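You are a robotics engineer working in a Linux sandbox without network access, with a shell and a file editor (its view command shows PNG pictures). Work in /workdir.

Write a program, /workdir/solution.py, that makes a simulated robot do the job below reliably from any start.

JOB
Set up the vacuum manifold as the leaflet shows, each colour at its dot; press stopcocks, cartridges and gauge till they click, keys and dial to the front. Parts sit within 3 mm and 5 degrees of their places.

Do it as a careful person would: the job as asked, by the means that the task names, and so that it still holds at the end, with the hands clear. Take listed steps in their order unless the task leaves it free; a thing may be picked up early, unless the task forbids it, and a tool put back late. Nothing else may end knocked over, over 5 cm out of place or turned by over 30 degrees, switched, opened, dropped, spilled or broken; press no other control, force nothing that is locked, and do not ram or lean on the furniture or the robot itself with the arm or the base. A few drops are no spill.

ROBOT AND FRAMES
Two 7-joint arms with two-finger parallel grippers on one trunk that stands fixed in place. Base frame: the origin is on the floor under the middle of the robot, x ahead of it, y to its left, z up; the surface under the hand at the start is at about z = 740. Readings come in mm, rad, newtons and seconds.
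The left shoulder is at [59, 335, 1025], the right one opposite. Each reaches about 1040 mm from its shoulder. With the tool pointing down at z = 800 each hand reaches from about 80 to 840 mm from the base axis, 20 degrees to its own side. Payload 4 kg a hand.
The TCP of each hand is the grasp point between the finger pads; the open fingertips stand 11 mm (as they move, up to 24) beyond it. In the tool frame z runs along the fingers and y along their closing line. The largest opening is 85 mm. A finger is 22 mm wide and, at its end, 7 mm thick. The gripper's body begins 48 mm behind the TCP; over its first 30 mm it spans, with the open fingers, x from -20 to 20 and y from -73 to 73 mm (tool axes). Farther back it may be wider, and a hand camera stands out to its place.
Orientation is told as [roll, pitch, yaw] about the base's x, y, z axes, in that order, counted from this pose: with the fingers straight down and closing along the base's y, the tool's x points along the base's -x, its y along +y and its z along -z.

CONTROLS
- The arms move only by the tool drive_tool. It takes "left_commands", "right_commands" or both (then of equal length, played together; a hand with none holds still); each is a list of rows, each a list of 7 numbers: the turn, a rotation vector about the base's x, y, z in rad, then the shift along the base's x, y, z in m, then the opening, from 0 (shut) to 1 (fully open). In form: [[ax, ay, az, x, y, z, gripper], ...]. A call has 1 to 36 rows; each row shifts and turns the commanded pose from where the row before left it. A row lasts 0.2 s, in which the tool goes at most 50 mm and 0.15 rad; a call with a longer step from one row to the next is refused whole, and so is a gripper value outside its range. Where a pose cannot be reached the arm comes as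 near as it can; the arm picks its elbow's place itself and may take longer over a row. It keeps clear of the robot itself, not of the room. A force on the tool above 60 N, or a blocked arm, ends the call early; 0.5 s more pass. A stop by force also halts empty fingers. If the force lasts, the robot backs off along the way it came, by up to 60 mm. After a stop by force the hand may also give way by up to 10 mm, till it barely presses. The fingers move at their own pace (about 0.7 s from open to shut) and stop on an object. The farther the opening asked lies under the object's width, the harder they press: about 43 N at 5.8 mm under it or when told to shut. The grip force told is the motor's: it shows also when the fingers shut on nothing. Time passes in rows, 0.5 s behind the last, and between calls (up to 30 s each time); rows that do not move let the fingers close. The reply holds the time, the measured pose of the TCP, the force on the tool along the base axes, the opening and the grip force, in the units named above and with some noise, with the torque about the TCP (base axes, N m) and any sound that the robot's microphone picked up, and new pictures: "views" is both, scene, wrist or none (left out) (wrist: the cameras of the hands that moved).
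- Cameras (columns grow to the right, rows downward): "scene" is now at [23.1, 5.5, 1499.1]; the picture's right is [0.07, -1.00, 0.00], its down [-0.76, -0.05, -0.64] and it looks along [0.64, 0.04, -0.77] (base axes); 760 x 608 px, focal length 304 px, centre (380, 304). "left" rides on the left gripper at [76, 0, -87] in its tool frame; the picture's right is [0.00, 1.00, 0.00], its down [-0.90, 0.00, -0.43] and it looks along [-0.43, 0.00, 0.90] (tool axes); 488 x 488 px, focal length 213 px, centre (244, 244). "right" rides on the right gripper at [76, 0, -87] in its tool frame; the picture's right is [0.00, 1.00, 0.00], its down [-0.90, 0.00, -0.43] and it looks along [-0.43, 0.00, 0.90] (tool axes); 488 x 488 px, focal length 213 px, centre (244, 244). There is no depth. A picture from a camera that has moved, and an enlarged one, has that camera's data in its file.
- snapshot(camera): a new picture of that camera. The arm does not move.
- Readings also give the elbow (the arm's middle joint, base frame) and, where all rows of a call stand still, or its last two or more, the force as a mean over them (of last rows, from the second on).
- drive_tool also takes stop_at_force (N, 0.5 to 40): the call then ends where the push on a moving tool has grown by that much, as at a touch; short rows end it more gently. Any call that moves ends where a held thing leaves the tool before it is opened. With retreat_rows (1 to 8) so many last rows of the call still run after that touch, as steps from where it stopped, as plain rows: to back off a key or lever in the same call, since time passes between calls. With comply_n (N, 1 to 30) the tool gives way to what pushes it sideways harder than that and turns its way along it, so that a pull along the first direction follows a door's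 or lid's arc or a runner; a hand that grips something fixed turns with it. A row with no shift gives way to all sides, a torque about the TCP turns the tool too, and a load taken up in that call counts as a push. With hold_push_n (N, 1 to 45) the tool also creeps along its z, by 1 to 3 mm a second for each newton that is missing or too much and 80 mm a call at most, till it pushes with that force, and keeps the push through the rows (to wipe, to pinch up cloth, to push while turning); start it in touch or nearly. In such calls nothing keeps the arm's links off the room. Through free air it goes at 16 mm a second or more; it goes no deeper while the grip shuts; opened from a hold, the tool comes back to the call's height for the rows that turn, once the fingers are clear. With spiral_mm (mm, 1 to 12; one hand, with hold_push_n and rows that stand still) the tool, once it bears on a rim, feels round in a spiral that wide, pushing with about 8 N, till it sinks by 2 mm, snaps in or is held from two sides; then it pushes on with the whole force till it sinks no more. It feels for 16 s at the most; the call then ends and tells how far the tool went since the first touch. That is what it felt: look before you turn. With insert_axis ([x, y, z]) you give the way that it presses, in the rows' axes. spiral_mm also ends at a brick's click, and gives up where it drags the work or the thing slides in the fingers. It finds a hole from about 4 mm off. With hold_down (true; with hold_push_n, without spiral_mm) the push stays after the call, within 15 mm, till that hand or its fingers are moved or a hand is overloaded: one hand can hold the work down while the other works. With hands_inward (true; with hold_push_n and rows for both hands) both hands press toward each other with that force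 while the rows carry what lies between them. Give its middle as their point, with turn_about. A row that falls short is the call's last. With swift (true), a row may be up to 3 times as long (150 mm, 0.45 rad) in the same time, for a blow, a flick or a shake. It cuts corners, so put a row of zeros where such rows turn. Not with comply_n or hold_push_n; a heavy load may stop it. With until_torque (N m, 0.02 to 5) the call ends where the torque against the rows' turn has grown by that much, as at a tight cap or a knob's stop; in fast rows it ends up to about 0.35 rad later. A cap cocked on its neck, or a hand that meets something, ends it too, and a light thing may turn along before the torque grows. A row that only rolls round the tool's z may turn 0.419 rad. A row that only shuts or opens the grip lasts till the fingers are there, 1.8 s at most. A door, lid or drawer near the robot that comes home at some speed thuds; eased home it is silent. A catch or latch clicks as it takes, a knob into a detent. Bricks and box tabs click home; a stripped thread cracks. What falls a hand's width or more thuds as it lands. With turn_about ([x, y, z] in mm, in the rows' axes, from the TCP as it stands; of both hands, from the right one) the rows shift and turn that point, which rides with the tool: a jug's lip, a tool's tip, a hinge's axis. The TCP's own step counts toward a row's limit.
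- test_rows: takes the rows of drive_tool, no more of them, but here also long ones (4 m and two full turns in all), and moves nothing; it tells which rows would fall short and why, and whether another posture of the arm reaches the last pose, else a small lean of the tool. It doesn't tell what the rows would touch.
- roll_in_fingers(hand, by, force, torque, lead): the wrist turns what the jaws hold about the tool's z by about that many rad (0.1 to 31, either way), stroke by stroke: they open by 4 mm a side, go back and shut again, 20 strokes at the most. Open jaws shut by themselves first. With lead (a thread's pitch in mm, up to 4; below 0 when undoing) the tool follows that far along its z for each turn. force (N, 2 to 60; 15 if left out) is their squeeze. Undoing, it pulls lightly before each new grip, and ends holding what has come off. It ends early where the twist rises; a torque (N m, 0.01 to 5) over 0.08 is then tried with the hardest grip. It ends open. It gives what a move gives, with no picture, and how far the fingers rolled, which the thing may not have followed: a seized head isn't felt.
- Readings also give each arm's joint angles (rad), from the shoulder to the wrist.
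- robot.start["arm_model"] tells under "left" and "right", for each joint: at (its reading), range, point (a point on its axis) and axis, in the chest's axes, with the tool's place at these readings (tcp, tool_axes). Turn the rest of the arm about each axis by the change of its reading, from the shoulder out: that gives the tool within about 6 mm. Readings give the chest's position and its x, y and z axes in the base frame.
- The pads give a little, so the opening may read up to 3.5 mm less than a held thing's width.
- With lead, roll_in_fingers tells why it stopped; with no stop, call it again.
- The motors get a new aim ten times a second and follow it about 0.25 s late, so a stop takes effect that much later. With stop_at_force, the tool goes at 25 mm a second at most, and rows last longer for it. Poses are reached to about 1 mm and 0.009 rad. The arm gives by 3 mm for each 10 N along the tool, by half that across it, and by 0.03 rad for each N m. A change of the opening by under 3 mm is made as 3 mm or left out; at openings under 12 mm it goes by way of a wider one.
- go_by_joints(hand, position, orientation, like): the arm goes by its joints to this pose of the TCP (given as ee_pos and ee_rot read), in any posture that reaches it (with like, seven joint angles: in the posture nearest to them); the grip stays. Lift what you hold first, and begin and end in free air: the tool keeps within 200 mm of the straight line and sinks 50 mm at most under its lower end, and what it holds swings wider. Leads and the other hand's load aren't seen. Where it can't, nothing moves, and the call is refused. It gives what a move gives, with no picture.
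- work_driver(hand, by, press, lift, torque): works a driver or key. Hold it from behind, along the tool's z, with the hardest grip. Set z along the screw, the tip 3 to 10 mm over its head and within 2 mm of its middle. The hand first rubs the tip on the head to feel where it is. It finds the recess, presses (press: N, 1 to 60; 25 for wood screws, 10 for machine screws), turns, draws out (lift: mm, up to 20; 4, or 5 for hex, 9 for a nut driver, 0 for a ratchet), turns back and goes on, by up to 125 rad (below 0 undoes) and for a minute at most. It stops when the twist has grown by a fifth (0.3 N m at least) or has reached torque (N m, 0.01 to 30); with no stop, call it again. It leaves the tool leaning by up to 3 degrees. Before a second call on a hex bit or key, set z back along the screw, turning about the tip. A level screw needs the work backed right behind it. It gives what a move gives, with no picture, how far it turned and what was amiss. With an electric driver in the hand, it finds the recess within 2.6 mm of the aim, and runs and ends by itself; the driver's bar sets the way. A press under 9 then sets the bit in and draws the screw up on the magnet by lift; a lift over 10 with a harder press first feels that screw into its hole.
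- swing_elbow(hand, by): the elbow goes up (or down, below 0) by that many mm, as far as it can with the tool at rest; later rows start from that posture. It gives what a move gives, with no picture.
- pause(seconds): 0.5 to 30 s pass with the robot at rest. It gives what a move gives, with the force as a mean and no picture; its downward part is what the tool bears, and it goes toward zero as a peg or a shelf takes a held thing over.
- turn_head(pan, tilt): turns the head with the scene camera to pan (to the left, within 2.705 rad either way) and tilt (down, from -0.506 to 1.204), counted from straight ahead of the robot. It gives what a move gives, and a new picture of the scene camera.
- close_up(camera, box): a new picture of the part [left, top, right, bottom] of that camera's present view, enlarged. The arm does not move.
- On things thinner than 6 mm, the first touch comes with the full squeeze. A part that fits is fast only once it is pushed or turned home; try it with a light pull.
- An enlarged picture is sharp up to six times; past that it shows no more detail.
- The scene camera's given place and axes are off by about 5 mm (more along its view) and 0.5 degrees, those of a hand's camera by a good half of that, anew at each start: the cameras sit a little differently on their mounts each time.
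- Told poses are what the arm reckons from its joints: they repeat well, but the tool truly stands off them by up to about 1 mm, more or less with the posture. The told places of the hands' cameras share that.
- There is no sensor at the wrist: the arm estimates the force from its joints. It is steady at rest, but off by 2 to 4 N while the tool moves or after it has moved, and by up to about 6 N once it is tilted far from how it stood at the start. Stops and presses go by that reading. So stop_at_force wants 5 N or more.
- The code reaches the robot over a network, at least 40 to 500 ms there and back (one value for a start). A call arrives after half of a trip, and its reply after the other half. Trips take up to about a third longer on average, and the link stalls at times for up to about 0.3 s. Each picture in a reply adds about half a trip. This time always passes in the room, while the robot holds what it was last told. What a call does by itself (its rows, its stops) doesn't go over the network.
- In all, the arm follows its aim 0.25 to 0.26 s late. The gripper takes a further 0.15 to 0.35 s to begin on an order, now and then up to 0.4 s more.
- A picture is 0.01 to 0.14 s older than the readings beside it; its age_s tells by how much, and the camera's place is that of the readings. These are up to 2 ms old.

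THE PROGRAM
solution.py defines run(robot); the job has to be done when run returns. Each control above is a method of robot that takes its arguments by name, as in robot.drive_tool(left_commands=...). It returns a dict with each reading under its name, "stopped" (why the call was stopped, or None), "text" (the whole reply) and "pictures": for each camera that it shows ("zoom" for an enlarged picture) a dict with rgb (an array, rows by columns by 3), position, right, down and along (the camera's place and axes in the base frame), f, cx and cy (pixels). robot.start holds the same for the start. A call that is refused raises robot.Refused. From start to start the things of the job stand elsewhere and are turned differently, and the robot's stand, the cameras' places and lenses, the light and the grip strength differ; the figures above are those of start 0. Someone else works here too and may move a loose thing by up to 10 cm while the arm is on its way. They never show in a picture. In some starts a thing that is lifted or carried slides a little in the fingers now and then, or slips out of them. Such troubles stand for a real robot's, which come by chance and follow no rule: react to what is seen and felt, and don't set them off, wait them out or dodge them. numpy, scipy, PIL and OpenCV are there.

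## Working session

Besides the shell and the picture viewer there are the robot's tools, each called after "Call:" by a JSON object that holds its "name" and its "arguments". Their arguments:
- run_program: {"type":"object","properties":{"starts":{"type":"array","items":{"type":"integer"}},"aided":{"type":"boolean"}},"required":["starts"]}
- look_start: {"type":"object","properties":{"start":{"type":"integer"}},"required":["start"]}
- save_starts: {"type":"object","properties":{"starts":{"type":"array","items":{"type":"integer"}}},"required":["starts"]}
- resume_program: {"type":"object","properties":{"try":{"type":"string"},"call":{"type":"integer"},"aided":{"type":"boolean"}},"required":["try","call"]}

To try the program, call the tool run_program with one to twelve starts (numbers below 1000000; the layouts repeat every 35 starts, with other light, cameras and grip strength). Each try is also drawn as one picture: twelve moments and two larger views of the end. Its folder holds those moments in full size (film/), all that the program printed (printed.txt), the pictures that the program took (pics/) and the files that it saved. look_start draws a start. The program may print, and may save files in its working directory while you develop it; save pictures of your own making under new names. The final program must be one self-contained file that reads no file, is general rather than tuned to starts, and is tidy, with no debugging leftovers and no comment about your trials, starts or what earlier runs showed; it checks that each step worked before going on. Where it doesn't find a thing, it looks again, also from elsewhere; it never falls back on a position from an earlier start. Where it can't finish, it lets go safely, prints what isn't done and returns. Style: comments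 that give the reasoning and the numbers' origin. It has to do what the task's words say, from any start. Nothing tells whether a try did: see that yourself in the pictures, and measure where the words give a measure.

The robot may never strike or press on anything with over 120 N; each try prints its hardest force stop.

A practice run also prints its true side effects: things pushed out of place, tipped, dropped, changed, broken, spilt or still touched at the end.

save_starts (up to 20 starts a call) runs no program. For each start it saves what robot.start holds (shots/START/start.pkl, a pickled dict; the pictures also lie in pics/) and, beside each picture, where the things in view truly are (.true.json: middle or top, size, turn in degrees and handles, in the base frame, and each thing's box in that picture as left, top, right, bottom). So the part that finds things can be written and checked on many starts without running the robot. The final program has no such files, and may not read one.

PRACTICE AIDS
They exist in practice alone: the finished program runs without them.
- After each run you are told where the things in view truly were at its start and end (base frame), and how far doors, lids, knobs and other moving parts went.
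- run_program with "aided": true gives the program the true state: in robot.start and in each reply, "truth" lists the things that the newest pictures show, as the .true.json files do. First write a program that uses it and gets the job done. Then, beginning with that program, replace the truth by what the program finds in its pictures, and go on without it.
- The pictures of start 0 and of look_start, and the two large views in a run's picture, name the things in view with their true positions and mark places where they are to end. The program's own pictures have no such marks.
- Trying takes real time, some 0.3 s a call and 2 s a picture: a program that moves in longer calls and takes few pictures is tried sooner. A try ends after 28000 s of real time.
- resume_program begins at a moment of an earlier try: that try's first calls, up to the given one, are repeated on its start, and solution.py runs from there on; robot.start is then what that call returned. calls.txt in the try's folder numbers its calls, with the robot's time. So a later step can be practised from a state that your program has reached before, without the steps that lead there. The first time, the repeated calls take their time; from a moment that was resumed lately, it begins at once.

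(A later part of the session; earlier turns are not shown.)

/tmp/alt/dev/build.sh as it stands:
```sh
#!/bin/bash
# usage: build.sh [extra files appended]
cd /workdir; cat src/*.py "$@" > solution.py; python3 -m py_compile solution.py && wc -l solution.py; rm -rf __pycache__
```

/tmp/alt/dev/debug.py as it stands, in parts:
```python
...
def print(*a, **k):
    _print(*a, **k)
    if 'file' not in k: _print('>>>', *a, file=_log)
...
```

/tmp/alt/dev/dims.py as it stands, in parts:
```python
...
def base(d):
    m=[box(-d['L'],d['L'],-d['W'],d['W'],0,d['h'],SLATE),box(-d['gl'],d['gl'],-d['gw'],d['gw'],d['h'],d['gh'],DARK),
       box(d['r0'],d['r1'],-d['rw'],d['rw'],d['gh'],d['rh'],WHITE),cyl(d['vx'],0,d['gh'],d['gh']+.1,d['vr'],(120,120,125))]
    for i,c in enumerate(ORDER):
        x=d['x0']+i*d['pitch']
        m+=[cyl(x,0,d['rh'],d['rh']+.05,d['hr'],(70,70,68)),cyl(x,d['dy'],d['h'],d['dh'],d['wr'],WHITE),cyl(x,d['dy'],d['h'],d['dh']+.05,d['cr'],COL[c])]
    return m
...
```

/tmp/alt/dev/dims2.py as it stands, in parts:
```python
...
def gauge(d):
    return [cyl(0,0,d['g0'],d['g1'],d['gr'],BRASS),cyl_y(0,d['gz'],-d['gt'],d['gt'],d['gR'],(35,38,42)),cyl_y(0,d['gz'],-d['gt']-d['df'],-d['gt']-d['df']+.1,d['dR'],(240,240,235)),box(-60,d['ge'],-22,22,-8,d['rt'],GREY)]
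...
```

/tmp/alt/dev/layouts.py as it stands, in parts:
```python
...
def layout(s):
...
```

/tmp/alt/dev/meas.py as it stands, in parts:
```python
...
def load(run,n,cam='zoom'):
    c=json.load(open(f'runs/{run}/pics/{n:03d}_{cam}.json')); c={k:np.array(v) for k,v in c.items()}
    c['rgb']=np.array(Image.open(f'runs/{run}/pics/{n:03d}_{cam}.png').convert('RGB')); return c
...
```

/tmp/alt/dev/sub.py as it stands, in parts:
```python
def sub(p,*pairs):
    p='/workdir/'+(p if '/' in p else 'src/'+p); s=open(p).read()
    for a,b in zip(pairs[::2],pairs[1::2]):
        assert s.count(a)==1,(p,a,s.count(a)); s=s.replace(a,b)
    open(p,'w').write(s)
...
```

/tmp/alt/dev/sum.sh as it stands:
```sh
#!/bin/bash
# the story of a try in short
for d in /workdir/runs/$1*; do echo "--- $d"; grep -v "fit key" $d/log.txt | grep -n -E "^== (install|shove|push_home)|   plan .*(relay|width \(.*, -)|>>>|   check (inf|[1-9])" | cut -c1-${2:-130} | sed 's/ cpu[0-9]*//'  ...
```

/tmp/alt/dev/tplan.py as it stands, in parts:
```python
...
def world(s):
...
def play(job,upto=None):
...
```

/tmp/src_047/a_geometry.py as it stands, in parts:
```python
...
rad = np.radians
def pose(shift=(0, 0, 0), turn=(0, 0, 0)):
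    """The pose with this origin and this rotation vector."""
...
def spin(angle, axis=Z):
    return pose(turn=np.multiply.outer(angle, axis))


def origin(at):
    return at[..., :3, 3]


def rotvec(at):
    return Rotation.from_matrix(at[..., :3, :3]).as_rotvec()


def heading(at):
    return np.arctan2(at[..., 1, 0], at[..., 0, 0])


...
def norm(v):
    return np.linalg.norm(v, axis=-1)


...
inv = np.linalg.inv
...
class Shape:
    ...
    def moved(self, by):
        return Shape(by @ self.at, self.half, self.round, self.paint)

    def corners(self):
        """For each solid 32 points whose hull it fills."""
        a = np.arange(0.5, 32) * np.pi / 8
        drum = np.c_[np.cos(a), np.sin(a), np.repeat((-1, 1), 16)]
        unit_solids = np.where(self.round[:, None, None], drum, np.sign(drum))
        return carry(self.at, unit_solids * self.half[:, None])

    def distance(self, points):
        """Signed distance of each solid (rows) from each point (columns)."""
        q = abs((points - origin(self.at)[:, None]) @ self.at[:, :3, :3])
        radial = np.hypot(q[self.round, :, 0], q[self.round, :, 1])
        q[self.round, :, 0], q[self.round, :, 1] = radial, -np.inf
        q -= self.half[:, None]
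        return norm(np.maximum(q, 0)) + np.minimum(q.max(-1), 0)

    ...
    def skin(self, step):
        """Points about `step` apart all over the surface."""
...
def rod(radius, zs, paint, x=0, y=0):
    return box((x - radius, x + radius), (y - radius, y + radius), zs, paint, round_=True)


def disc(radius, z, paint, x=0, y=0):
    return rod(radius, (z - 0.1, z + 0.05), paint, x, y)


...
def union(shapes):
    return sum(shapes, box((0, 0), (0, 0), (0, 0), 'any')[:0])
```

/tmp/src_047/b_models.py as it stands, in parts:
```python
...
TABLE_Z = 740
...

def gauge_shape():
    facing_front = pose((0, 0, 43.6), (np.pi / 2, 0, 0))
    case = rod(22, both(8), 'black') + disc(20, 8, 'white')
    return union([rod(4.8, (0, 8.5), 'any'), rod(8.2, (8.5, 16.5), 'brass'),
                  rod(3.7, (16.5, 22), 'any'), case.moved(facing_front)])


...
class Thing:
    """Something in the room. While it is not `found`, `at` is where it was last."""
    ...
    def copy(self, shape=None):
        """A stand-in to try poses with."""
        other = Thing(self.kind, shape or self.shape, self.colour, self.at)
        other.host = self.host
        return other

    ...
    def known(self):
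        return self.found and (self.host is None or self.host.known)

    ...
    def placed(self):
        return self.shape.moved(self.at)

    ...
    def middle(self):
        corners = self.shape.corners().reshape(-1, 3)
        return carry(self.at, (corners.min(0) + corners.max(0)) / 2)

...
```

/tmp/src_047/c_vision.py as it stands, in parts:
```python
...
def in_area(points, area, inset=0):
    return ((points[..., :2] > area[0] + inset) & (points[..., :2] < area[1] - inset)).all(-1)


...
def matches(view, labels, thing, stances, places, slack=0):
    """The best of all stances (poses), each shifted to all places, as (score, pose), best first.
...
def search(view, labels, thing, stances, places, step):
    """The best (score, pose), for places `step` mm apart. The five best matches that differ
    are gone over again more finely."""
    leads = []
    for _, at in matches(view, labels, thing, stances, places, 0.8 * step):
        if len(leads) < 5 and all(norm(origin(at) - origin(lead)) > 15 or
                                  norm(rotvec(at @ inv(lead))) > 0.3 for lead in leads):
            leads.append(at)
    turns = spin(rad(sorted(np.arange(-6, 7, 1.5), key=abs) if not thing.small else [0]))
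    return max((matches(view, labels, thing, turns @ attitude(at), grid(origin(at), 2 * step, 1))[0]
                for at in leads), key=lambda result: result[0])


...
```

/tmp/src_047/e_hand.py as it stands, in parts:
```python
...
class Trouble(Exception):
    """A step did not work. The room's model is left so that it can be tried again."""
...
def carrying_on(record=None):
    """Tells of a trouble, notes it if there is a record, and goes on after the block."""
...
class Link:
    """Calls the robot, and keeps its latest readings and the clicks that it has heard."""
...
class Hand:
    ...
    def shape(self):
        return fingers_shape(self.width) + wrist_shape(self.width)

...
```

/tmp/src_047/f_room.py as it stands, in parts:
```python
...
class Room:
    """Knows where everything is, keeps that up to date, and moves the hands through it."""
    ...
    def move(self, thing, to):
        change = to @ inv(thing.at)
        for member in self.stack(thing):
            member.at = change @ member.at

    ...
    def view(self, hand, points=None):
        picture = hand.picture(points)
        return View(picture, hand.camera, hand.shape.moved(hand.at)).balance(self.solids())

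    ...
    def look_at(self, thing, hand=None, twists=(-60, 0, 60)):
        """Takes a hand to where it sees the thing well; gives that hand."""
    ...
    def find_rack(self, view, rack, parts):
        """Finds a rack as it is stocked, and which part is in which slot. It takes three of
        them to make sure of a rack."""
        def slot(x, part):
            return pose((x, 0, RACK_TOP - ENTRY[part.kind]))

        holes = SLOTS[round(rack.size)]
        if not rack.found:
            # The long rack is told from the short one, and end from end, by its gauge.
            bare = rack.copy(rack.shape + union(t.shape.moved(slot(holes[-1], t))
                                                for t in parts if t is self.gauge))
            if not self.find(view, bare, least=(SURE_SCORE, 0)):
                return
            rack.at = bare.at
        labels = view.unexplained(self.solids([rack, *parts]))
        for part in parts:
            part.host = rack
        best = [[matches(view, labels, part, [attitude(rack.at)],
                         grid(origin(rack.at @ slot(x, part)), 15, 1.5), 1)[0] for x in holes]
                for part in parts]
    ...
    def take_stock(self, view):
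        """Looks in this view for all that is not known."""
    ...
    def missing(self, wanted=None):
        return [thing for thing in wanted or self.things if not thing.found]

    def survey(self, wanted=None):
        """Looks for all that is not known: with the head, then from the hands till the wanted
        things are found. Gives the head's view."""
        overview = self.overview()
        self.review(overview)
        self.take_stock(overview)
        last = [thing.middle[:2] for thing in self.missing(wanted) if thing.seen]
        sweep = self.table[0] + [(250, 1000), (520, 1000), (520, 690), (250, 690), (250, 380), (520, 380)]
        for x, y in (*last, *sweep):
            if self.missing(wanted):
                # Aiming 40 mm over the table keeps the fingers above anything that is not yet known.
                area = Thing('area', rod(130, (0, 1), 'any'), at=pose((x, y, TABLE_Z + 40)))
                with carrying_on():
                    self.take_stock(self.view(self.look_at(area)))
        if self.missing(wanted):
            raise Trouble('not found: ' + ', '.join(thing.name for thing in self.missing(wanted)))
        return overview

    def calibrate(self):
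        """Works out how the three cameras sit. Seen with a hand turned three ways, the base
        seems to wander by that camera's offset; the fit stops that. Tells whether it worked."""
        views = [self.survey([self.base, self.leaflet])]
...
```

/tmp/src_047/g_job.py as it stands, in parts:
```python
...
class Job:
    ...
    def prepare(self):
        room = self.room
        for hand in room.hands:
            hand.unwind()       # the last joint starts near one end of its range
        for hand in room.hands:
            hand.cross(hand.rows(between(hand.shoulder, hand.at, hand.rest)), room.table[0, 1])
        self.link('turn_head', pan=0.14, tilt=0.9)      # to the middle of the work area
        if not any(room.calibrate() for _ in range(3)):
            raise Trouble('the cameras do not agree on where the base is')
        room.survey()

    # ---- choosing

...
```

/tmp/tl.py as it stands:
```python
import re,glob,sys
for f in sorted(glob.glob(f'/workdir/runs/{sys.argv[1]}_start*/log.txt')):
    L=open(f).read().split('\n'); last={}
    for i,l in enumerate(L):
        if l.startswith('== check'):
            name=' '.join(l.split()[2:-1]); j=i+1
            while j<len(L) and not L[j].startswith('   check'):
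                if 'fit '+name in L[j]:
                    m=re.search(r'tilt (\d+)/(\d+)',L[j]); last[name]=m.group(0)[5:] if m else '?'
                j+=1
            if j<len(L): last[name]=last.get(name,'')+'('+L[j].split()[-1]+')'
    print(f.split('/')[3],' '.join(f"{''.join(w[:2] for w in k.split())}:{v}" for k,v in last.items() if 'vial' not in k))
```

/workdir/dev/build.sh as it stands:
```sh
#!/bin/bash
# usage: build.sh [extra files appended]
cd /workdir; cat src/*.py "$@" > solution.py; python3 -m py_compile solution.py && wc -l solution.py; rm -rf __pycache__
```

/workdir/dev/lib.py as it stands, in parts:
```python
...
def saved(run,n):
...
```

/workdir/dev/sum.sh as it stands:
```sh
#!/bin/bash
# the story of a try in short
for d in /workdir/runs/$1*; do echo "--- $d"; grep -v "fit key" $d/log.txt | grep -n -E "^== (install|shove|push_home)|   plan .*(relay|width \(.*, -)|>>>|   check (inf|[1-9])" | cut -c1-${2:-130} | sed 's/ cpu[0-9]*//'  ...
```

```bash
cd /workdir && python3 - <<'EOF'
exec(open('/workdir/dev/sub.py').read())
sub('b_models.py','''def gauge_shape():
''','''def gauge_shape(dial='white'):
''',"disc(20, 8, 'white')","disc(20, 8, dial)")
sub('f_room.py',
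'''            # The long rack is told from the short one, and end from end, by its gauge.
            bare = rack.copy(rack.shape + union(t.shape.moved(slot(holes[-1], t))
                                                for t in parts if t is self.gauge))
''',
'''            bare = rack.copy()
            if self.gauge in parts:
                # The long rack is told from the short one, and end from end, by its gauge; not by
                # the dial, which is in shade. The slab counts ten times, to outweigh that end.
                bare.shape += rack.shape[[0] * 9] + gauge_shape('any').moved(slot(holes[-1], self.gauge))
''',
'''        last = [thing.middle[:2] for thing in self.missing(wanted) if thing.seen]
        sweep = self.table[0] + [(250, 1000), (520, 1000), (520, 690), (250, 690), (250, 380), (520, 380)]
        for x, y in (*last, *sweep):
            if self.missing(wanted):
                # Aiming 40 mm over the table keeps the fingers above anything that is not yet known.
                area = Thing('area', rod(130, (0, 1), 'any'), at=pose((x, y, TABLE_Z + 40)))
                with carrying_on():
                    self.take_stock(self.view(self.look_at(area)))
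        if self.missing(wanted):
            raise Trouble('not found: ' + ', '.join(thing.name for thing in self.missing(wanted)))
        return overview
''',
'''        sweep = self.table[0] + [(250, 1000), (520, 1000), (520, 690), (250, 690), (250, 380), (520, 380)]
        visited = []
        while self.missing(wanted):
            last = [thing.middle[:2] for thing in self.missing(wanted) if thing.seen]
            spots = [spot for spot in (*last, *sweep) if all(norm(spot - other) > 60 for other in visited)]
            if not spots:
                raise Trouble('not found: ' + ', '.join(thing.name for thing in self.missing(wanted)))
            visited.append(spots[0])
            # Aiming 40 mm over the table keeps the fingers above anything that is not yet known.
            area = Thing('area', rod(130, (0, 1), 'any'), at=pose((*spots[0], TABLE_Z + 40)))
            with carrying_on():
                self.take_stock(self.view(self.look_at(area)))
        return overview
''')
sub('c_vision.py',
'''    """The best (score, pose), for places `step` mm apart. The five best matches that differ
    are gone over again more finely."""
    leads = []
    for _, at in matches(view, labels, thing, stances, places, 0.8 * step):
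        if len(leads) < 5 and all(norm(origin(at) - origin(lead)) > 15 or
                                  norm(rotvec(at @ inv(lead))) > 0.3 for lead in leads):
''','''    """The best (score, pose), for places `step` mm apart. The few best matches that differ
    are gone over again more finely."""
    leads, count = [], 5 if thing.small else 10
    for _, at in matches(view, labels, thing, stances, places, 0.8 * step):
        if len(leads) < count and all(norm(origin(at) - origin(lead)) > 15 or
                                      norm(rotvec(at @ inv(lead))) > 0.3 for lead in leads):
''')
sub('g_job.py','''        room.survey()

    # ---- choosing''','''        with carrying_on():
            room.survey()
        if room.missing():
            room.survey()

    # ---- choosing''')
EOF
awk 'length>110' src/*.py; cat > dev/tall.py <<'EOF'
import sys; sys.path.insert(0,'/workdir/dev')
from lib import *
import os,time,pickle,re
class Rb: Refused=Exception; start=pickle.load(open('/workdir/shots/0/start.pkl','rb'))
for d in sorted(sum((glob.glob(f'/workdir/runs/{r}*') for r in sys.argv[1:]),[])):
    txt=open(d+'/log.txt').read().split('== survey')[2]
    n=int(re.findall(r'^(\d+) close_up',txt,re.M)[5])
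    v,old=saved(os.path.basename(d),n); room=Room(Link(Rb)); room.table=old.table; t0=time.time()
    later=[int(os.path.basename(f)[:3]) for f in sorted(glob.glob(d+'/ov/*.pkl'))]; m=min(k for k in later if k>n)
    st=pickle.load(open(f'{d}/ov/{m:03d}.pkl','rb'))['things']
    room.take_stock(v)
    e=[(norm(origin(t.at)-origin(at)),t.name) for t,(at,h) in zip(room.things,st) if at is not None and t.found]
    print(os.path.basename(d),f'{time.time()-t0:.0f}s','worst %.1f %s'%max(e),'MISSING'*bool(room.missing()),*[t.name for t in room.missing()],flush=True)
EOF
(timeout 570 python3 dev/tall.py 047 045 043 > /tmp/a.txt 2>&1 &) ; timeout 570 python3 dev/tall.py 046 044 042 > /tmp/b.txt 2>&1; sleep 5; cat /tmp/a.txt /tmp/b.txt | paste - - 
```

```text
043_start12 25s worst 0.4 blue cartridge 	043_start13 24s worst 0.4 red cartridge 
043_start14 24s worst 0.3 blue vial 	043_start15 28s worst 0.3 black vial 
043_start16 25s worst 0.8 chamber 	043_start18 26s worst 0.4 blue cartridge 
043_start19 27s worst 0.4 blue cartridge 	045_start35 25s worst 0.5 red cartridge 
045_start39 22s worst 0.4 red vial 	045_start40 23s worst 0.4 blue cartridge 
045_start41 29s worst 0.4 red cartridge 	045_start42 27s worst 0.4 red cartridge 
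045_start43 26s worst 0.3 red cartridge 	045_start44 23s worst 0.5 red cartridge 
045_start45 27s worst 0.3 red cartridge 	045_start46 25s worst 0.3 red cartridge 
045_start7 25s worst 0.5 chamber 	047_start48 27s worst 0.2 chamber 
047_start50 33s worst 0.4 chamber 	047_start70 25s worst 0.0 plate 
047_start71 24s worst 0.0 green stopcock 	047_start72 22s worst 0.1 chamber 
042_start0 25s worst 0.5 leaflet 	042_start1 26s worst 0.4 red cartridge 
042_start11 25s worst 0.5 red cartridge 	042_start12 27s worst 0.4 red cartridge 
042_start5 26s worst 0.8 leaflet 	042_start6 23s worst 0.5 red cartridge 
044_start17 25s worst 0.4 red cartridge 	044_start36 23s worst 0.3 blue cartridge 
044_start37 22s worst 0.4 red cartridge 	044_start38 25s worst 0.3 blue vial 
044_start4 26s worst 0.4 red cartridge 	044_start43 25s worst 0.3 red cartridge 
044_start45 27s worst 0.4 red cartridge 	044_start49 24s worst 0.3 red cartridge 
044_start7 26s worst 1.1 chamber 	044_start9 24s worst 0.4 red cartridge 
046_start47 21s worst 0.0 chamber 	046_start48 25s worst 0.1 chamber 
046_start50 24s worst 1.2 chamber 	046_start51 25s worst 0.2 chamber 
046_start52 27s worst 0.1 green vial 	046_start53 22s worst 0.8 chamber 
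```

```bash
cd /workdir && dev/sum.sh 047; python3 /tmp/tl.py '047' | grep ^047 | cut -c1-200
```

```text
--- /workdir/runs/047_start48
 1 755:== install blue stopcock
 1 758:   plan right cost 8.2 width (13.6, 21) spot (0, 0, 25.8) lean 0 relay [470. -63. 748.] tilt 0
 1 770:   plan right cost 8.2 width (13.6, 21) spot (0, 0, 25.8) lean 0 relay [ 521. -178.  748.] tilt 0
 1 785:   plan right cost 6.0 width (13.6, 21) spot (0, 0, 25.8) lean 0 relay [ 487. -101.  748.] tilt 0
 1 950:== install black cartridge
 1 1032:== push_home black cartridge
 1 1280:== install red cartridge
 1 1359:>>> the manifold is set up
--- /workdir/runs/047_start50
 1 547:== install green stopcock
 1 625:== push_home green stopcock
 1 823:== install blue stopcock
 2 826:   plan right cost 8.3 width (13.6, 21) spot (0, 0, 25.8) lean 0 relay [ 567. -214.  748.] tilt 0
 1 850:   plan right cost 6.1 width (13.6, 21) spot (0, 0, 25.8) lean 0 relay [ 567. -214.  748.] tilt 0
 1 1097:== install black cartridge
 1 1189:== push_home black cartridge
 1 1221:== install blue cartridge
 1 1306:== push_home blue cartridge
 1 1412:== install green cartridge
 1 1485:== push_home green cartridge
 1 1527:>>> the manifold is set up
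--- /workdir/runs/047_start70
 1 790:== install blue stopcock
 2 793:   plan right cost 8.3 width (13.6, 21) spot (0, 0, 25.8) lean 0 relay [611. -55. 748.] tilt 0
 1 812:   plan right cost 6.1 width (13.6, 21) spot (0, 0, 25.8) lean 0 relay [611. -55. 748.] tilt 0
 1 1066:== install yellow cartridge
 1 1069:   plan right cost 4.6 width (20.8, 28) spot (0, 0, 45) lean 0 relay [ 699. -346.  748.] tilt 0
 1 1080:   plan right cost 4.5 width (20.8, 28) spot (0, 0, 45) lean 0 relay [ 699. -346.  748.] tilt 0
 1 1095:   plan right cost 4.4 width (20.8, 28) spot (0, 0, 45) lean 0 relay [ 699. -346.  748.] tilt 0
 1 1215:== push_home yellow cartridge
 1 1400:== install black cartridge
 1 1484:== push_home black cartridge
 1 1527:>>> the manifold is set up
--- /workdir/runs/047_start71
 1 762:== install blue stopcock
 1 765:   plan right cost 9.7 width (13.6, 21) spot (0, 0, 25.8) lean 38 relay [ 462. -137.  748.] tilt 0
 1 774:   plan right cost 8.5 width (13.6, 21) spot (0, 0, 25.8) lean 8 relay [ 462. -137.  748.] tilt 0
 1 785:   plan right cost 6.0 width (13.6, 21) spot (0, 0, 25.8) lean 8 relay [ 462. -137.  748.] tilt 0
 1 1032:== install black cartridge
 1 1125:== push_home black cartridge
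 1 1302:== install green cartridge
 1 1376:== push_home green cartridge
 1 1417:>>> the manifold is set up
--- /workdir/runs/047_start72
 1 775:== install blue stopcock
 2 778:   plan right cost 8.3 width (13.6, 21) spot (0, 0, 25.8) lean 0 relay [638. -97. 748.] tilt 0
 1 799:   plan right cost 6.1 width (13.6, 21) spot (0, 0, 25.8) lean 0 relay [638. -97. 748.] tilt 0
 1 1259:== install green cartridge
 1 1323:>>> the green cartridge does not go in
 1 1407:   check 1.19
 1 1408:== push_home green cartridge
 1 1446:== install blue cartridge
 1 1525:== push_home blue cartridge
 1 1571:>>> the manifold is set up
--- /workdir/runs/047_start73
 1 550:== install green stopcock
 1 575:>>> the green stopcock slipped out of the fingers
 1 615:   plan right cost 8.2 width (13.6, 21) spot (30, 0, -4.8) lean 38 relay [544.  51. 748.] tilt 0
 1 632:   plan right cost 7.9 width (13.6, 21) spot (30, 0, -4.8) lean 38 relay [544.  51. 748.] tilt 0
 1 645:   plan right cost 3.9 width (13.6, 21) spot (30, 0, -4.8) lean 38 relay [544.  51. 748.] tilt 0
 1 706:>>> the green stopcock does not go in
 1 708:   plan right cost 3.9 width (13.6, 21) spot (30, 0, -4.8) lean 38 relay [543.  51. 748.] tilt 0
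 1 745:>>> the green stopcock does not go to its place held like this
 1 747:   plan right cost 5.6 width (13.6, 21) spot (30, 0, -4.8) lean 51 relay [547.   8. 748.] tilt 0
 1 1016:== install blue stopcock
 1 1019:   plan right cost 8.7 width (13.6, 21) spot (0, 0, 25.8) lean 0 relay [547. -76. 748.] tilt 0
 1 1029:   plan right cost 8.3 width (13.6, 21) spot (0, 0, 25.8) lean 0 relay [546.   8. 748.] tilt 0
 1 1044:   plan right cost 6.1 width (13.6, 21) spot (0, 0, 25.8) lean 0 relay [546.   8. 748.] tilt 0
 1 1211:== install black cartridge
 1 1291:== push_home black cartridge
 1 1327:== install blue cartridge
 1 1409:== push_home blue cartridge
 1 1523:== install yellow cartridge
 1 1603:== push_home yellow cartridge
 1 1636:== install red cartridge
 1 1714:== push_home red cartridge
 1 1756:>>> the manifold is set up
--- /workdir/runs/047_start74
 1 138:>>> not found: rack, gauge, red stopcock, yellow stopcock, green stopcock, blue stopcock, black stopcock
 1 142:>>> not done: red vial, yellow vial, green vial, blue vial, black vial, chamber, plate, red stopcock, yellow stopcock, green s
--- /workdir/runs/047_start75
 1 487:== install red stopcock
 2 490:   plan right cost 7.9 width (13.6, 21) spot (0, 0, 25.8) lean 0 relay [ 512. -201.  748.] tilt 0
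 1 513:   plan right cost 5.6 width (13.6, 21) spot (0, 0, 25.8) lean 0 relay [ 512. -201.  748.] tilt 0
 1 815:== install blue stopcock
 2 818:   plan right cost 8.3 width (13.6, 21) spot (0, 0, 25.8) lean 0 relay [ 496. -159.  748.] tilt 0
 1 838:   plan right cost 6.1 width (13.6, 21) spot (0, 0, 25.8) lean 0 relay [ 496. -159.  748.] tilt 0
 1 994:== install black cartridge
 1 1069:== push_home black cartridge
 1 1104:== install blue cartridge
 1 1186:== push_home blue cartridge
 1 1351:== install red cartridge
 1 1427:>>> the manifold is set up
--- /workdir/runs/047_start76
 1 613:== install yellow stopcock
 2 616:   plan right cost 7.1 width (13.6, 21) spot (0, 0, 25.8) lean 0 relay [482. -88. 748.] tilt 0
 1 640:   plan right cost 6.5 width (13.6, 21) spot (0, 0, 25.8) lean 0 relay [ 492. -129.  748.] tilt 0
 1 798:== install blue stopcock
 1 801:   plan right cost 8.3 width (13.6, 21) spot (0, 0, 25.8) lean 0 relay [481. -89. 748.] tilt 0
 1 812:   plan right cost 8.3 width (13.6, 21) spot (0, 0, 25.8) lean 0 relay [ 492. -130.  748.] tilt 0
 1 827:   plan right cost 6.1 width (13.6, 21) spot (0, 0, 25.8) lean 0 relay [ 492. -130.  748.] tilt 0
 1 983:== install black cartridge
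 1 1063:== push_home black cartridge
 1 1100:== install blue cartridge
 1 1180:== push_home blue cartridge
 1 1358:== install red cartridge
 1 1439:== push_home red cartridge
 1 1483:>>> the manifold is set up
--- /workdir/runs/047_start79
 1 596:== install yellow stopcock
 2 599:   plan right cost 7.1 width (13.6, 18.5) spot (0, 0, 12) lean 8 relay [ 560. -123.  748.] tilt 0
 1 620:   plan right cost 6.1 width (13.6, 18.5) spot (0, 0, 12) lean 8 relay [ 560. -123.  748.] tilt 0
 1 783:== install blue stopcock
 2 786:   plan right cost 8.3 width (13.6, 21) spot (0, 0, 25.8) lean 0 relay [ 560. -124.  748.] tilt 0
 1 806:   plan right cost 6.1 width (13.6, 21) spot (0, 0, 25.8) lean 0 relay [ 560. -124.  748.] tilt 0
 1 983:== install black cartridge
 1 1070:== push_home black cartridge
 1 1105:== install blue cartridge
 1 1187:== push_home blue cartridge
 1 1221:== install green cartridge
 1 1301:== push_home green cartridge
 1 1406:== install red cartridge
 1 1482:>>> the manifold is set up
047_start48 ch:1/0(0.29) pl:0/0(0.12) rest:1/0(0.25) grst:0/0(0.22) yest:0/0(0.22) blst:?(0.23) blst:0/0(0.08) ga:?(0.17) blca:?(0.15) blca:5/1(0.24) grca:5/0(0.17) yeca:0/0(0.33) reca:1/0(0.26)
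047_start50 ch:0/0(0.21) pl:1/0(0.45) rest:1/0(0.2) grst:1/0(0.18) yest:1/0(0.24) blst:?(0.24) blst:1/0(0.13) ga:?(0.32) reca:0/0(0.1) blca:?(0.12) blca:3/0(0.15) yeca:6/0(0.29) grca:6/0(0.19)
047_start70 ch:0/0(0.08) pl:1/0(0.44) rest:1/0(0.42) grst:1/0(0.43) yest:1/0(0.42) blst:?(0.36) blst:1/0(0.37) ga:?(0.24) reca:8/0(0.23) yeca:2/0(0.18) grca:5/0(0.27) blca:5/0(0.33) blca:?(0.29)
047_start71 ch:0/0(0.4) pl:1/0(0.36) rest:1/0(0.22) grst:1/0(0.22) yest:1/0(0.27) blst:?(0.37) blst:1/0(0.27) ga:?(0.43) reca:0/0(0.13) blca:?(0.18) yeca:6/2(0.35) blca:6/1(0.14) grca:9/0(0.14)
047_start72 ch:0/0(0.35) pl:1/0(0.39) rest:1/0(0.18) grst:0/0(0.13) yest:1/0(0.2) blst:?(0.32) blst:1/0(0.15) ga:?(0.33) reca:4/0(0.2) blca:?(0.11) yeca:1/1(0.27) grca:4/0(0.21) blca:5/0(0.1)
047_start73 ch:1/0(0.44) pl:0/0(0.23) rest:1/0(0.35) grst:1/0(0.44) yest:1/0(0.17) blst:?(0.21) blst:1/0(0.17) ga:?(0.44) blca:?(0.17) blca:0/0(0.08) grca:5/0(0.27) yeca:0/0(0.09) reca:0/0(0.15)
047_start74 
047_start75 ch:1/0(0.32) pl:1/0(0.31) rest:1/0(0.17) grst:0/0(0.14) yest:2/0(0.13) blst:?(0.18) blst:0/0(0.22) ga:?(0.38) blca:?(0.11) blca:2/0(0.27) grca:5/0(0.27) yeca:0/1(0.31) reca:1/1(0.32)
047_start76 ch:1/0(0.37) pl:1/0(0.51) rest:0/0(0.16) grst:0/0(0.19) yest:0/0(0.15) blst:?(0.24) blst:0/0(0.17) ga:?(0.23) blca:?(0.24) blca:1/0(0.14) grca:5/0(0.15) yeca:4/0(0.22) reca:1/0(0.15)
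047_start79 ch:1/0(0.31) pl:0/0(0.19) rest:1/0(0.21) grst:1/0(0.27) yest:1/0(0.18) blst:?(0.27) blst:1/0(0.16) ga:?(0.11) blca:?(0.09) blca:3/0(0.04) grca:5/0(0.04) yeca:6/0(0.29) reca:1/0(0.2)
```

```bash
cd /workdir; timeout 300 python3 dev/tall.py 047_start74 047_start73 047_start75 047_start79; cat dev/tplan.py dev/layouts.py; ls dev
```

```text
047_start73 23s worst 0.2 chamber 
047_start74 23s worst 0.3 chamber 
047_start75 23s worst 0.1 yellow vial 
047_start79 23s worst 0.1 chamber 
from lib import *
from layouts import layout
import time,pickle
class Rb: Refused=Exception; start=pickle.load(open('/workdir/shots/0/start.pkl','rb'))
def world(s):
    job=Job(Rb); room=job.room; L=layout(s); by={t.name:t for t in room.things}
    for k,(p,a) in L.items():
        t=by[' '.join(k.split()[::-1])]; t.at=pose(p,a*Z); t.found=True
    by['gauge'].at=by['gauge'].at@pose((2,0,0))
    room.racks[0].at=by['green stopcock'].at@pose((100.2,0,-8.5)); room.racks[1].at=by['yellow cartridge'].at@pose((0,0,-8.5))
    for r in room.racks: r.found=True
    for t in room.things:
        if t.kind in PUSH_FITS: t.host=room.racks[t.kind=='cartridge']; t.home=Seat(t.host,inv(t.host.at)@t.at,24)
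    room.leaflet.at=pose((max(p[0] for k,(p,a) in L.items() if abs(p[1])<200)+45,50,740),-np.pi/2*Z); room.leaflet.found=True
    room.table=np.array([((270,153,264,260,274,220,225,235,175,280,180,165,180,175,206,175,185,180,275,185)[s],(-585,-539,-582,-501,-494,-625,-530,-605,-485,-595,-520,-501,-530,-525,-500,-590,-575,-595,-485,-495)[s]),(960,750.)])
    return job
def play(job,upto=None):
    room=job.room; out=[]
    for step in job.steps:
        t1=time.time(); seq=job.sequence({t:s for t,s in step.items() if t.found})
        if len(seq)>1: out.append(f'[{time.time()-t1:.0f}s '+''.join('rygbk'[COLOURS.index(t.colour)] for t in seq)+']')
        for t in seq:
            if t.kind==upto: return out
            for k in range(4):
                p,seat=job.plan(t,step[t])
                if np.isinf(p.cost): out.append(t.name+' NONE'); t.at,t.host=step[t].at,step[t].host; break
                out.append(f'{t.kind[:2] if t.kind in ("chamber",) else t.kind[0]}{p.hand.side[0].upper()}{p.cost:.0f}/{np.degrees(tilt(p.grasp@DOWN)):.0f}'+('' if p.grip is GRIPS[t.kind][0] else '*' if p.grip.firm else '!')+('' if seat is step[t] else '>'))
                t.at,t.host=(seat.poses[p.goal] if seat is step[t] else seat.at),seat.host
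                if t.kind=='chamber' and seat.host: t.at=seat.at
                if seat is step[t]: break
            job.done.add(t)
    return out
if __name__=='__main__':
  for s in map(int,sys.argv[1:]):
    t0=time.time(); print(s,' '.join(play(world(s))),f'{time.time()-t0:.0f}s',flush=True)
import json,glob,numpy as np
ORDER=['red','yellow','green','blue','black']
def rz(a): c,s=np.cos(a),np.sin(a); return np.array([[c,-s,0],[s,c,0],[0,0,1.]])
def truth(s):
    T={}
    for f in glob.glob(f'shots/{s}/pics/*.true.json'):
        for t in json.load(open(f))['things']: T[t['name']]=t
    return T
def layout(s):
    T=truth(s); L={}
    def g(n,off=(0,0),z=740): t=T[n]; a=np.radians(t['yaw']); return np.array([*t['centre'][:2],z])+rz(a)@[*off,0],a
    L['base']=g('manifold base',(-10,0)); L['plate']=g('manifold top plate'); L['chamber']=g('glass chamber')
    for c in ORDER:
        if c+' catch vial' in T: L['vial '+c]=g(c+' catch vial')
    p,a=g('red luer stopcock',(0,5),748.5)
    for i,c in enumerate(['green','red','black','yellow','blue']): L['stopcock '+c]=(p+rz(a)@[42*(i-1),0,0],a)
    L['gauge']=(p+rz(a)@[42*4,0,-1],a)
    p,a=g('red silica cartridge',z=748.5)
    for i,c in enumerate(['blue','green','yellow','black','red']): L['cartridge '+c]=(p+rz(a)@[42*(i-4),0,0],a)
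    return L
at.sh
base0.py
base1.py
bench.py
build.sh
data.py
debug.py
depths.py
dimfit.py
dims.py
dims2.py
drops.py
eng0.py
gaugepos.py
layouts.py
lg.sh
lib.py
meas.py
mkresume.py
mont.py
ov.py
presses.py
rackdims.py
slides.py
sn_look.py
sn_lost.py
sub.py
sum.sh
t1.py
t2.py
t3.py
t4.py
tall.py
tcal.py
tcal2.py
tcal3.py
tfall.py
tkey.py
tkey2.py
tplan.py
track.py
trank.py
tstock.py
```

```bash
cd /workdir && python3 - <<'EOF'
import sys; sys.path.insert(0,'/workdir/dev')
from layouts import *
for s in range(20):
    L=layout(s); f=lambda k: f"{L[k][0][0]:4.0f} {L[k][0][1]:4.0f} {np.degrees(L[k][1]):4.0f}"
    print(s,'| base',f('base'),'| pl',f('plate'),'| ch',f('chamber'),'| st',f('stopcock black'),'| ca',f('cartridge yellow'),'|',' '.join(f"{p[0]:.0f},{p[1]:.0f}" for k,(p,a) in L.items() if 'vial' in k))
EOF
```

```text
0 | base  561   90 -172 | pl  776  379   77 | ch  534  310 -118 | st  603 -137  -95 | ca  703 -261  -94 | 768,-178 843,216 815,-82 746,172 768,107
1 | base  428  102    2 | pl  528  532 -159 | ch  529  348 -170 | st  447 -175 -112 | ca  652 -182  -92 | 709,159 755,98 580,246 562,-40 624,112
2 | base  515  145  170 | pl  743  364  -72 | ch  450  312  175 | st  643 -138  -83 | ca  756 -211  -82 | 826,-83 688,62 729,72 767,120 815,35
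3 | base  663  219  -94 | pl  628  524  -84 | ch  471  540 -123 | st  546  -31  -88 | ca  666 -136  -82 | 782,310 792,-15 691,-290 800,367 557,299
4 | base  663  196  -95 | pl  745  506  -77 | ch  508  390  113 | st  561  -95  -62 | ca  715 -121  -95 | 919,-55 798,254 757,63 554,233 786,340
5 | base  518  102 -105 | pl  728  345  -91 | ch  547  313 -170 | st  527 -239  -68 | ca  693 -232 -100 | 729,136 545,437 797,17 664,395 737,200
6 | base  611  141  -87 | pl  686  519   44 | ch  478  483  -77 | st  502 -170  -76 | ca  709 -184  -86 | 515,73 626,346 771,-66 730,211 729,70
7 | base  499   90  151 | pl  762  453   -2 | ch  546  381  -62 | st  558 -227 -108 | ca  690 -239  -74 | 721,23 805,58 771,-30 726,241 767,264
8 | base  464  192  169 | pl  687  598  123 | ch  441  464  -53 | st  423 -102  -80 | ca  549  -58  -75 | 730,114 702,152 692,290 677,18 713,-34
9 | base  647  100  -96 | pl  849  309  -86 | ch  571  412  -66 | st  579 -205  -77 | ca  680 -261  -90 | 779,24 784,-63 491,120 774,186 758,95
10 | base  584  146  -92 | pl  774  417  150 | ch  366  449 -163 | st  431 -137 -105 | ca  568 -166  -82 | 627,357 742,-24 773,237 764,-140 468,67
11 | base  548  189  -90 | pl  721  445   94 | ch  499  465  111 | st  443 -104  -98 | ca  609 -163  -82 | 782,18 672,162 721,219 750,59 421,51
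12 | base  526   99  171 | pl  588  501   98 | ch  445  404 -108 | st  533 -143  -95 | ca  644 -117  -75 | 589,225 498,257 762,-26 453,240 715,297
13 | base  379  125 -170 | pl  632  472  -65 | ch  421  375  -39 | st  502 -138  -66 | ca  632 -180  -92 | 678,61 614,80 735,-173 642,313 556,143
14 | base  500  237  167 | pl  642  501  -97 | ch  495  543  108 | st  447  -94  -63 | ca  599  -84  -85 | 710,-25 716,124 679,-124 790,475 635,67
15 | base  414  141   -9 | pl  672  474  141 | ch  516  487   87 | st  568 -211  -90 | ca  662 -150  -82 | 361,-168 670,57 557,-51 378,11 777,-250
16 | base  473  109  164 | pl  765  455  129 | ch  416  325   -8 | st  495 -125  -63 | ca  729 -125  -96 | 647,69 610,323 643,273 703,97 567,300
17 | base  432   62  170 | pl  676  422   22 | ch  411  285   89 | st  540 -169  -85 | ca  623 -188  -90 | 453,-73 522,209 801,-222 660,229 733,113
18 | base  654  190  -89 | pl  791  501  -81 | ch  563  526   91 | st  621 -114  -86 | ca  747 -138  -88 | 619,374 635,427 479,-7 559,147 859,88
19 | base  432  227  100 | pl  688  495   97 | ch  464  539  -47 | st  543 -114  -88 | ca  648 -134  -81 | 733,10 593,481 361,7 620,268 680,36
```

```bash
cd /workdir && cat > dev/tsyn.py <<'EOF'
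import sys; sys.path.insert(0,'/workdir/dev')
from tplan import *
def synth(seed):
    rng=np.random.default_rng(seed)
    while True:
        a,b,c=rng.integers(20,size=3); job=world(a); room=job.room
        B=layout(b)['base']; jit=lambda r,d: (np.append(rng.uniform(-r,r,2),0),rad(rng.uniform(-d,d)))
        p,t=jit(40,25); room.base.at=pose(B[0]+p,(B[1]+t+np.pi*rng.integers(2))*Z)
        for th in (room.plate,room.chamber): p,t=jit(40,180); th.at=pose(origin(th.at)+p,(t)*Z)
        for r in room.racks: p,t=jit(30,12); room.move(r,pose(p)@r.at@spin(t))
        room.leaflet.at[0,3]=max(room.leaflet.at[0,3],room.base.placed.corners()[...,0].max()+100)
        big=[room.base,room.plate,room.chamber,*room.racks,room.leaflet]
        if any(x.placed.distance(y.placed.skin(10)).min()<12 for x in big for y in big[:-1] if x is not y): continue
        if any(not in_area(x.placed.corners(),room.table,20).all() for x in big[:-1]): continue
        for i,v in enumerate(room.vials):
            while True:
                p=np.array([rng.uniform(360,min(room.leaflet.at[0,3]-35,860)),rng.uniform(-290,480),740])
                if all(x.placed.distance(p[None]+[[0,0,8],[0,0,45]]).min()>30 for x in big+room.vials[:i]): break
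            v.at=pose(p)
        return job,a
if __name__=='__main__':
  for s in range(int(sys.argv[1]),int(sys.argv[2])):
    t0=time.time(); job,a=synth(s); r=job.room
    print(s,f'L{a}',origin(r.base.at)[:2].round(),np.degrees(heading(r.base.at)).round(),' '.join(o for o in play(job) if 'NONE' in o or '>' in o or '!' in o),f'{time.time()-t0:.0f}s',flush=True)
EOF
(timeout 560 python3 dev/tsyn.py 0 40 > /tmp/a.txt 2>&1 &) ; timeout 560 python3 dev/tsyn.py 100 140 > /tmp/b.txt 2>&1; sleep 3; cat /tmp/a.txt /tmp/b.txt
```

```text
0 L17 [489.  61.] -173.0 sR8/0!> cR11/0! 45s
1 L15 [438. 116.] -30.0 sR9/0!> cR11/0! 42s
2 L11 [527. 107.] -171.0 sR10/0!> cR11/0! 48s
3 L6 [509.  60.] 15.0 sR9/0!> cR11/15! 43s
4 L10 [535.  65.] -23.0 sR9/0!> cR11/15! 43s
5 L13 [474.  92.] -38.0 sR9/0!> cR11/0! 46s
6 L5 [685.  82.] 104.0 sR5/0!> sR4/0!> sR8/0!> sR8/0!> 55s
7 L16 [453. 118.] 154.0 sR8/0!> 49s
8 L8 [560. 222.] 73.0 sR9/0!> 49s
9 L1 [469. 123.] 156.0 sR8/8!> cR11/0! 47s
10 L19 [532. 215.] -175.0 sR8/0!> cR12/23! 47s
100 L2 [527.  92.] 10.0 sR8/0!> cR12/30! 38s
101 L6 [677. 197.] -99.0 sR7/0!> sR8/0!> cR13/38! 41s
102 L8 [689. 203.] 95.0 sR9/0!> 43s
103 L11 [586. 170.] -69.0 sR9/0!> cR12/30! 50s
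104 L7 [522. 107.] 63.0 sR8/0!> 45s
105 L6 [642. 209.] 62.0 sR7/0!> sR8/0!> 39s
106 L6 [514.  54.] -41.0 sR9/0!> cR12/15! 41s
107 L2 [526. 118.] 171.0 sR8/0!> cR13/30! 48s
108 L8 [698. 231.] -102.0 sR8/8!> sR9/8!> cL12/8! 46s
109 L11 [604. 133.] 93.0 sR9/0!> 43s
110 L18 [495. 145.] -8.0 sR9/0!> cR12/23! 41s
111 L11 [382. 153.] 147.0 sR7/8!> sR8/8!> cR11/0! 38s
112 L18 [467. 260.] 151.0 sR8/0!> 42s
```

```bash
cd /workdir && pkill -f tsyn.py; dev/build.sh dev/debug.py && rm -rf /tmp/src_048 && cp -r src /tmp/src_048 && grep -n "visited" solution.py | head -3
```

```text
2313 solution.py
1660:        visited = []
1663:            spots = [spot for spot in (*last, *sweep) if all(norm(spot - other) > 60 for other in visited)]
1666:            visited.append(spots[0])
```

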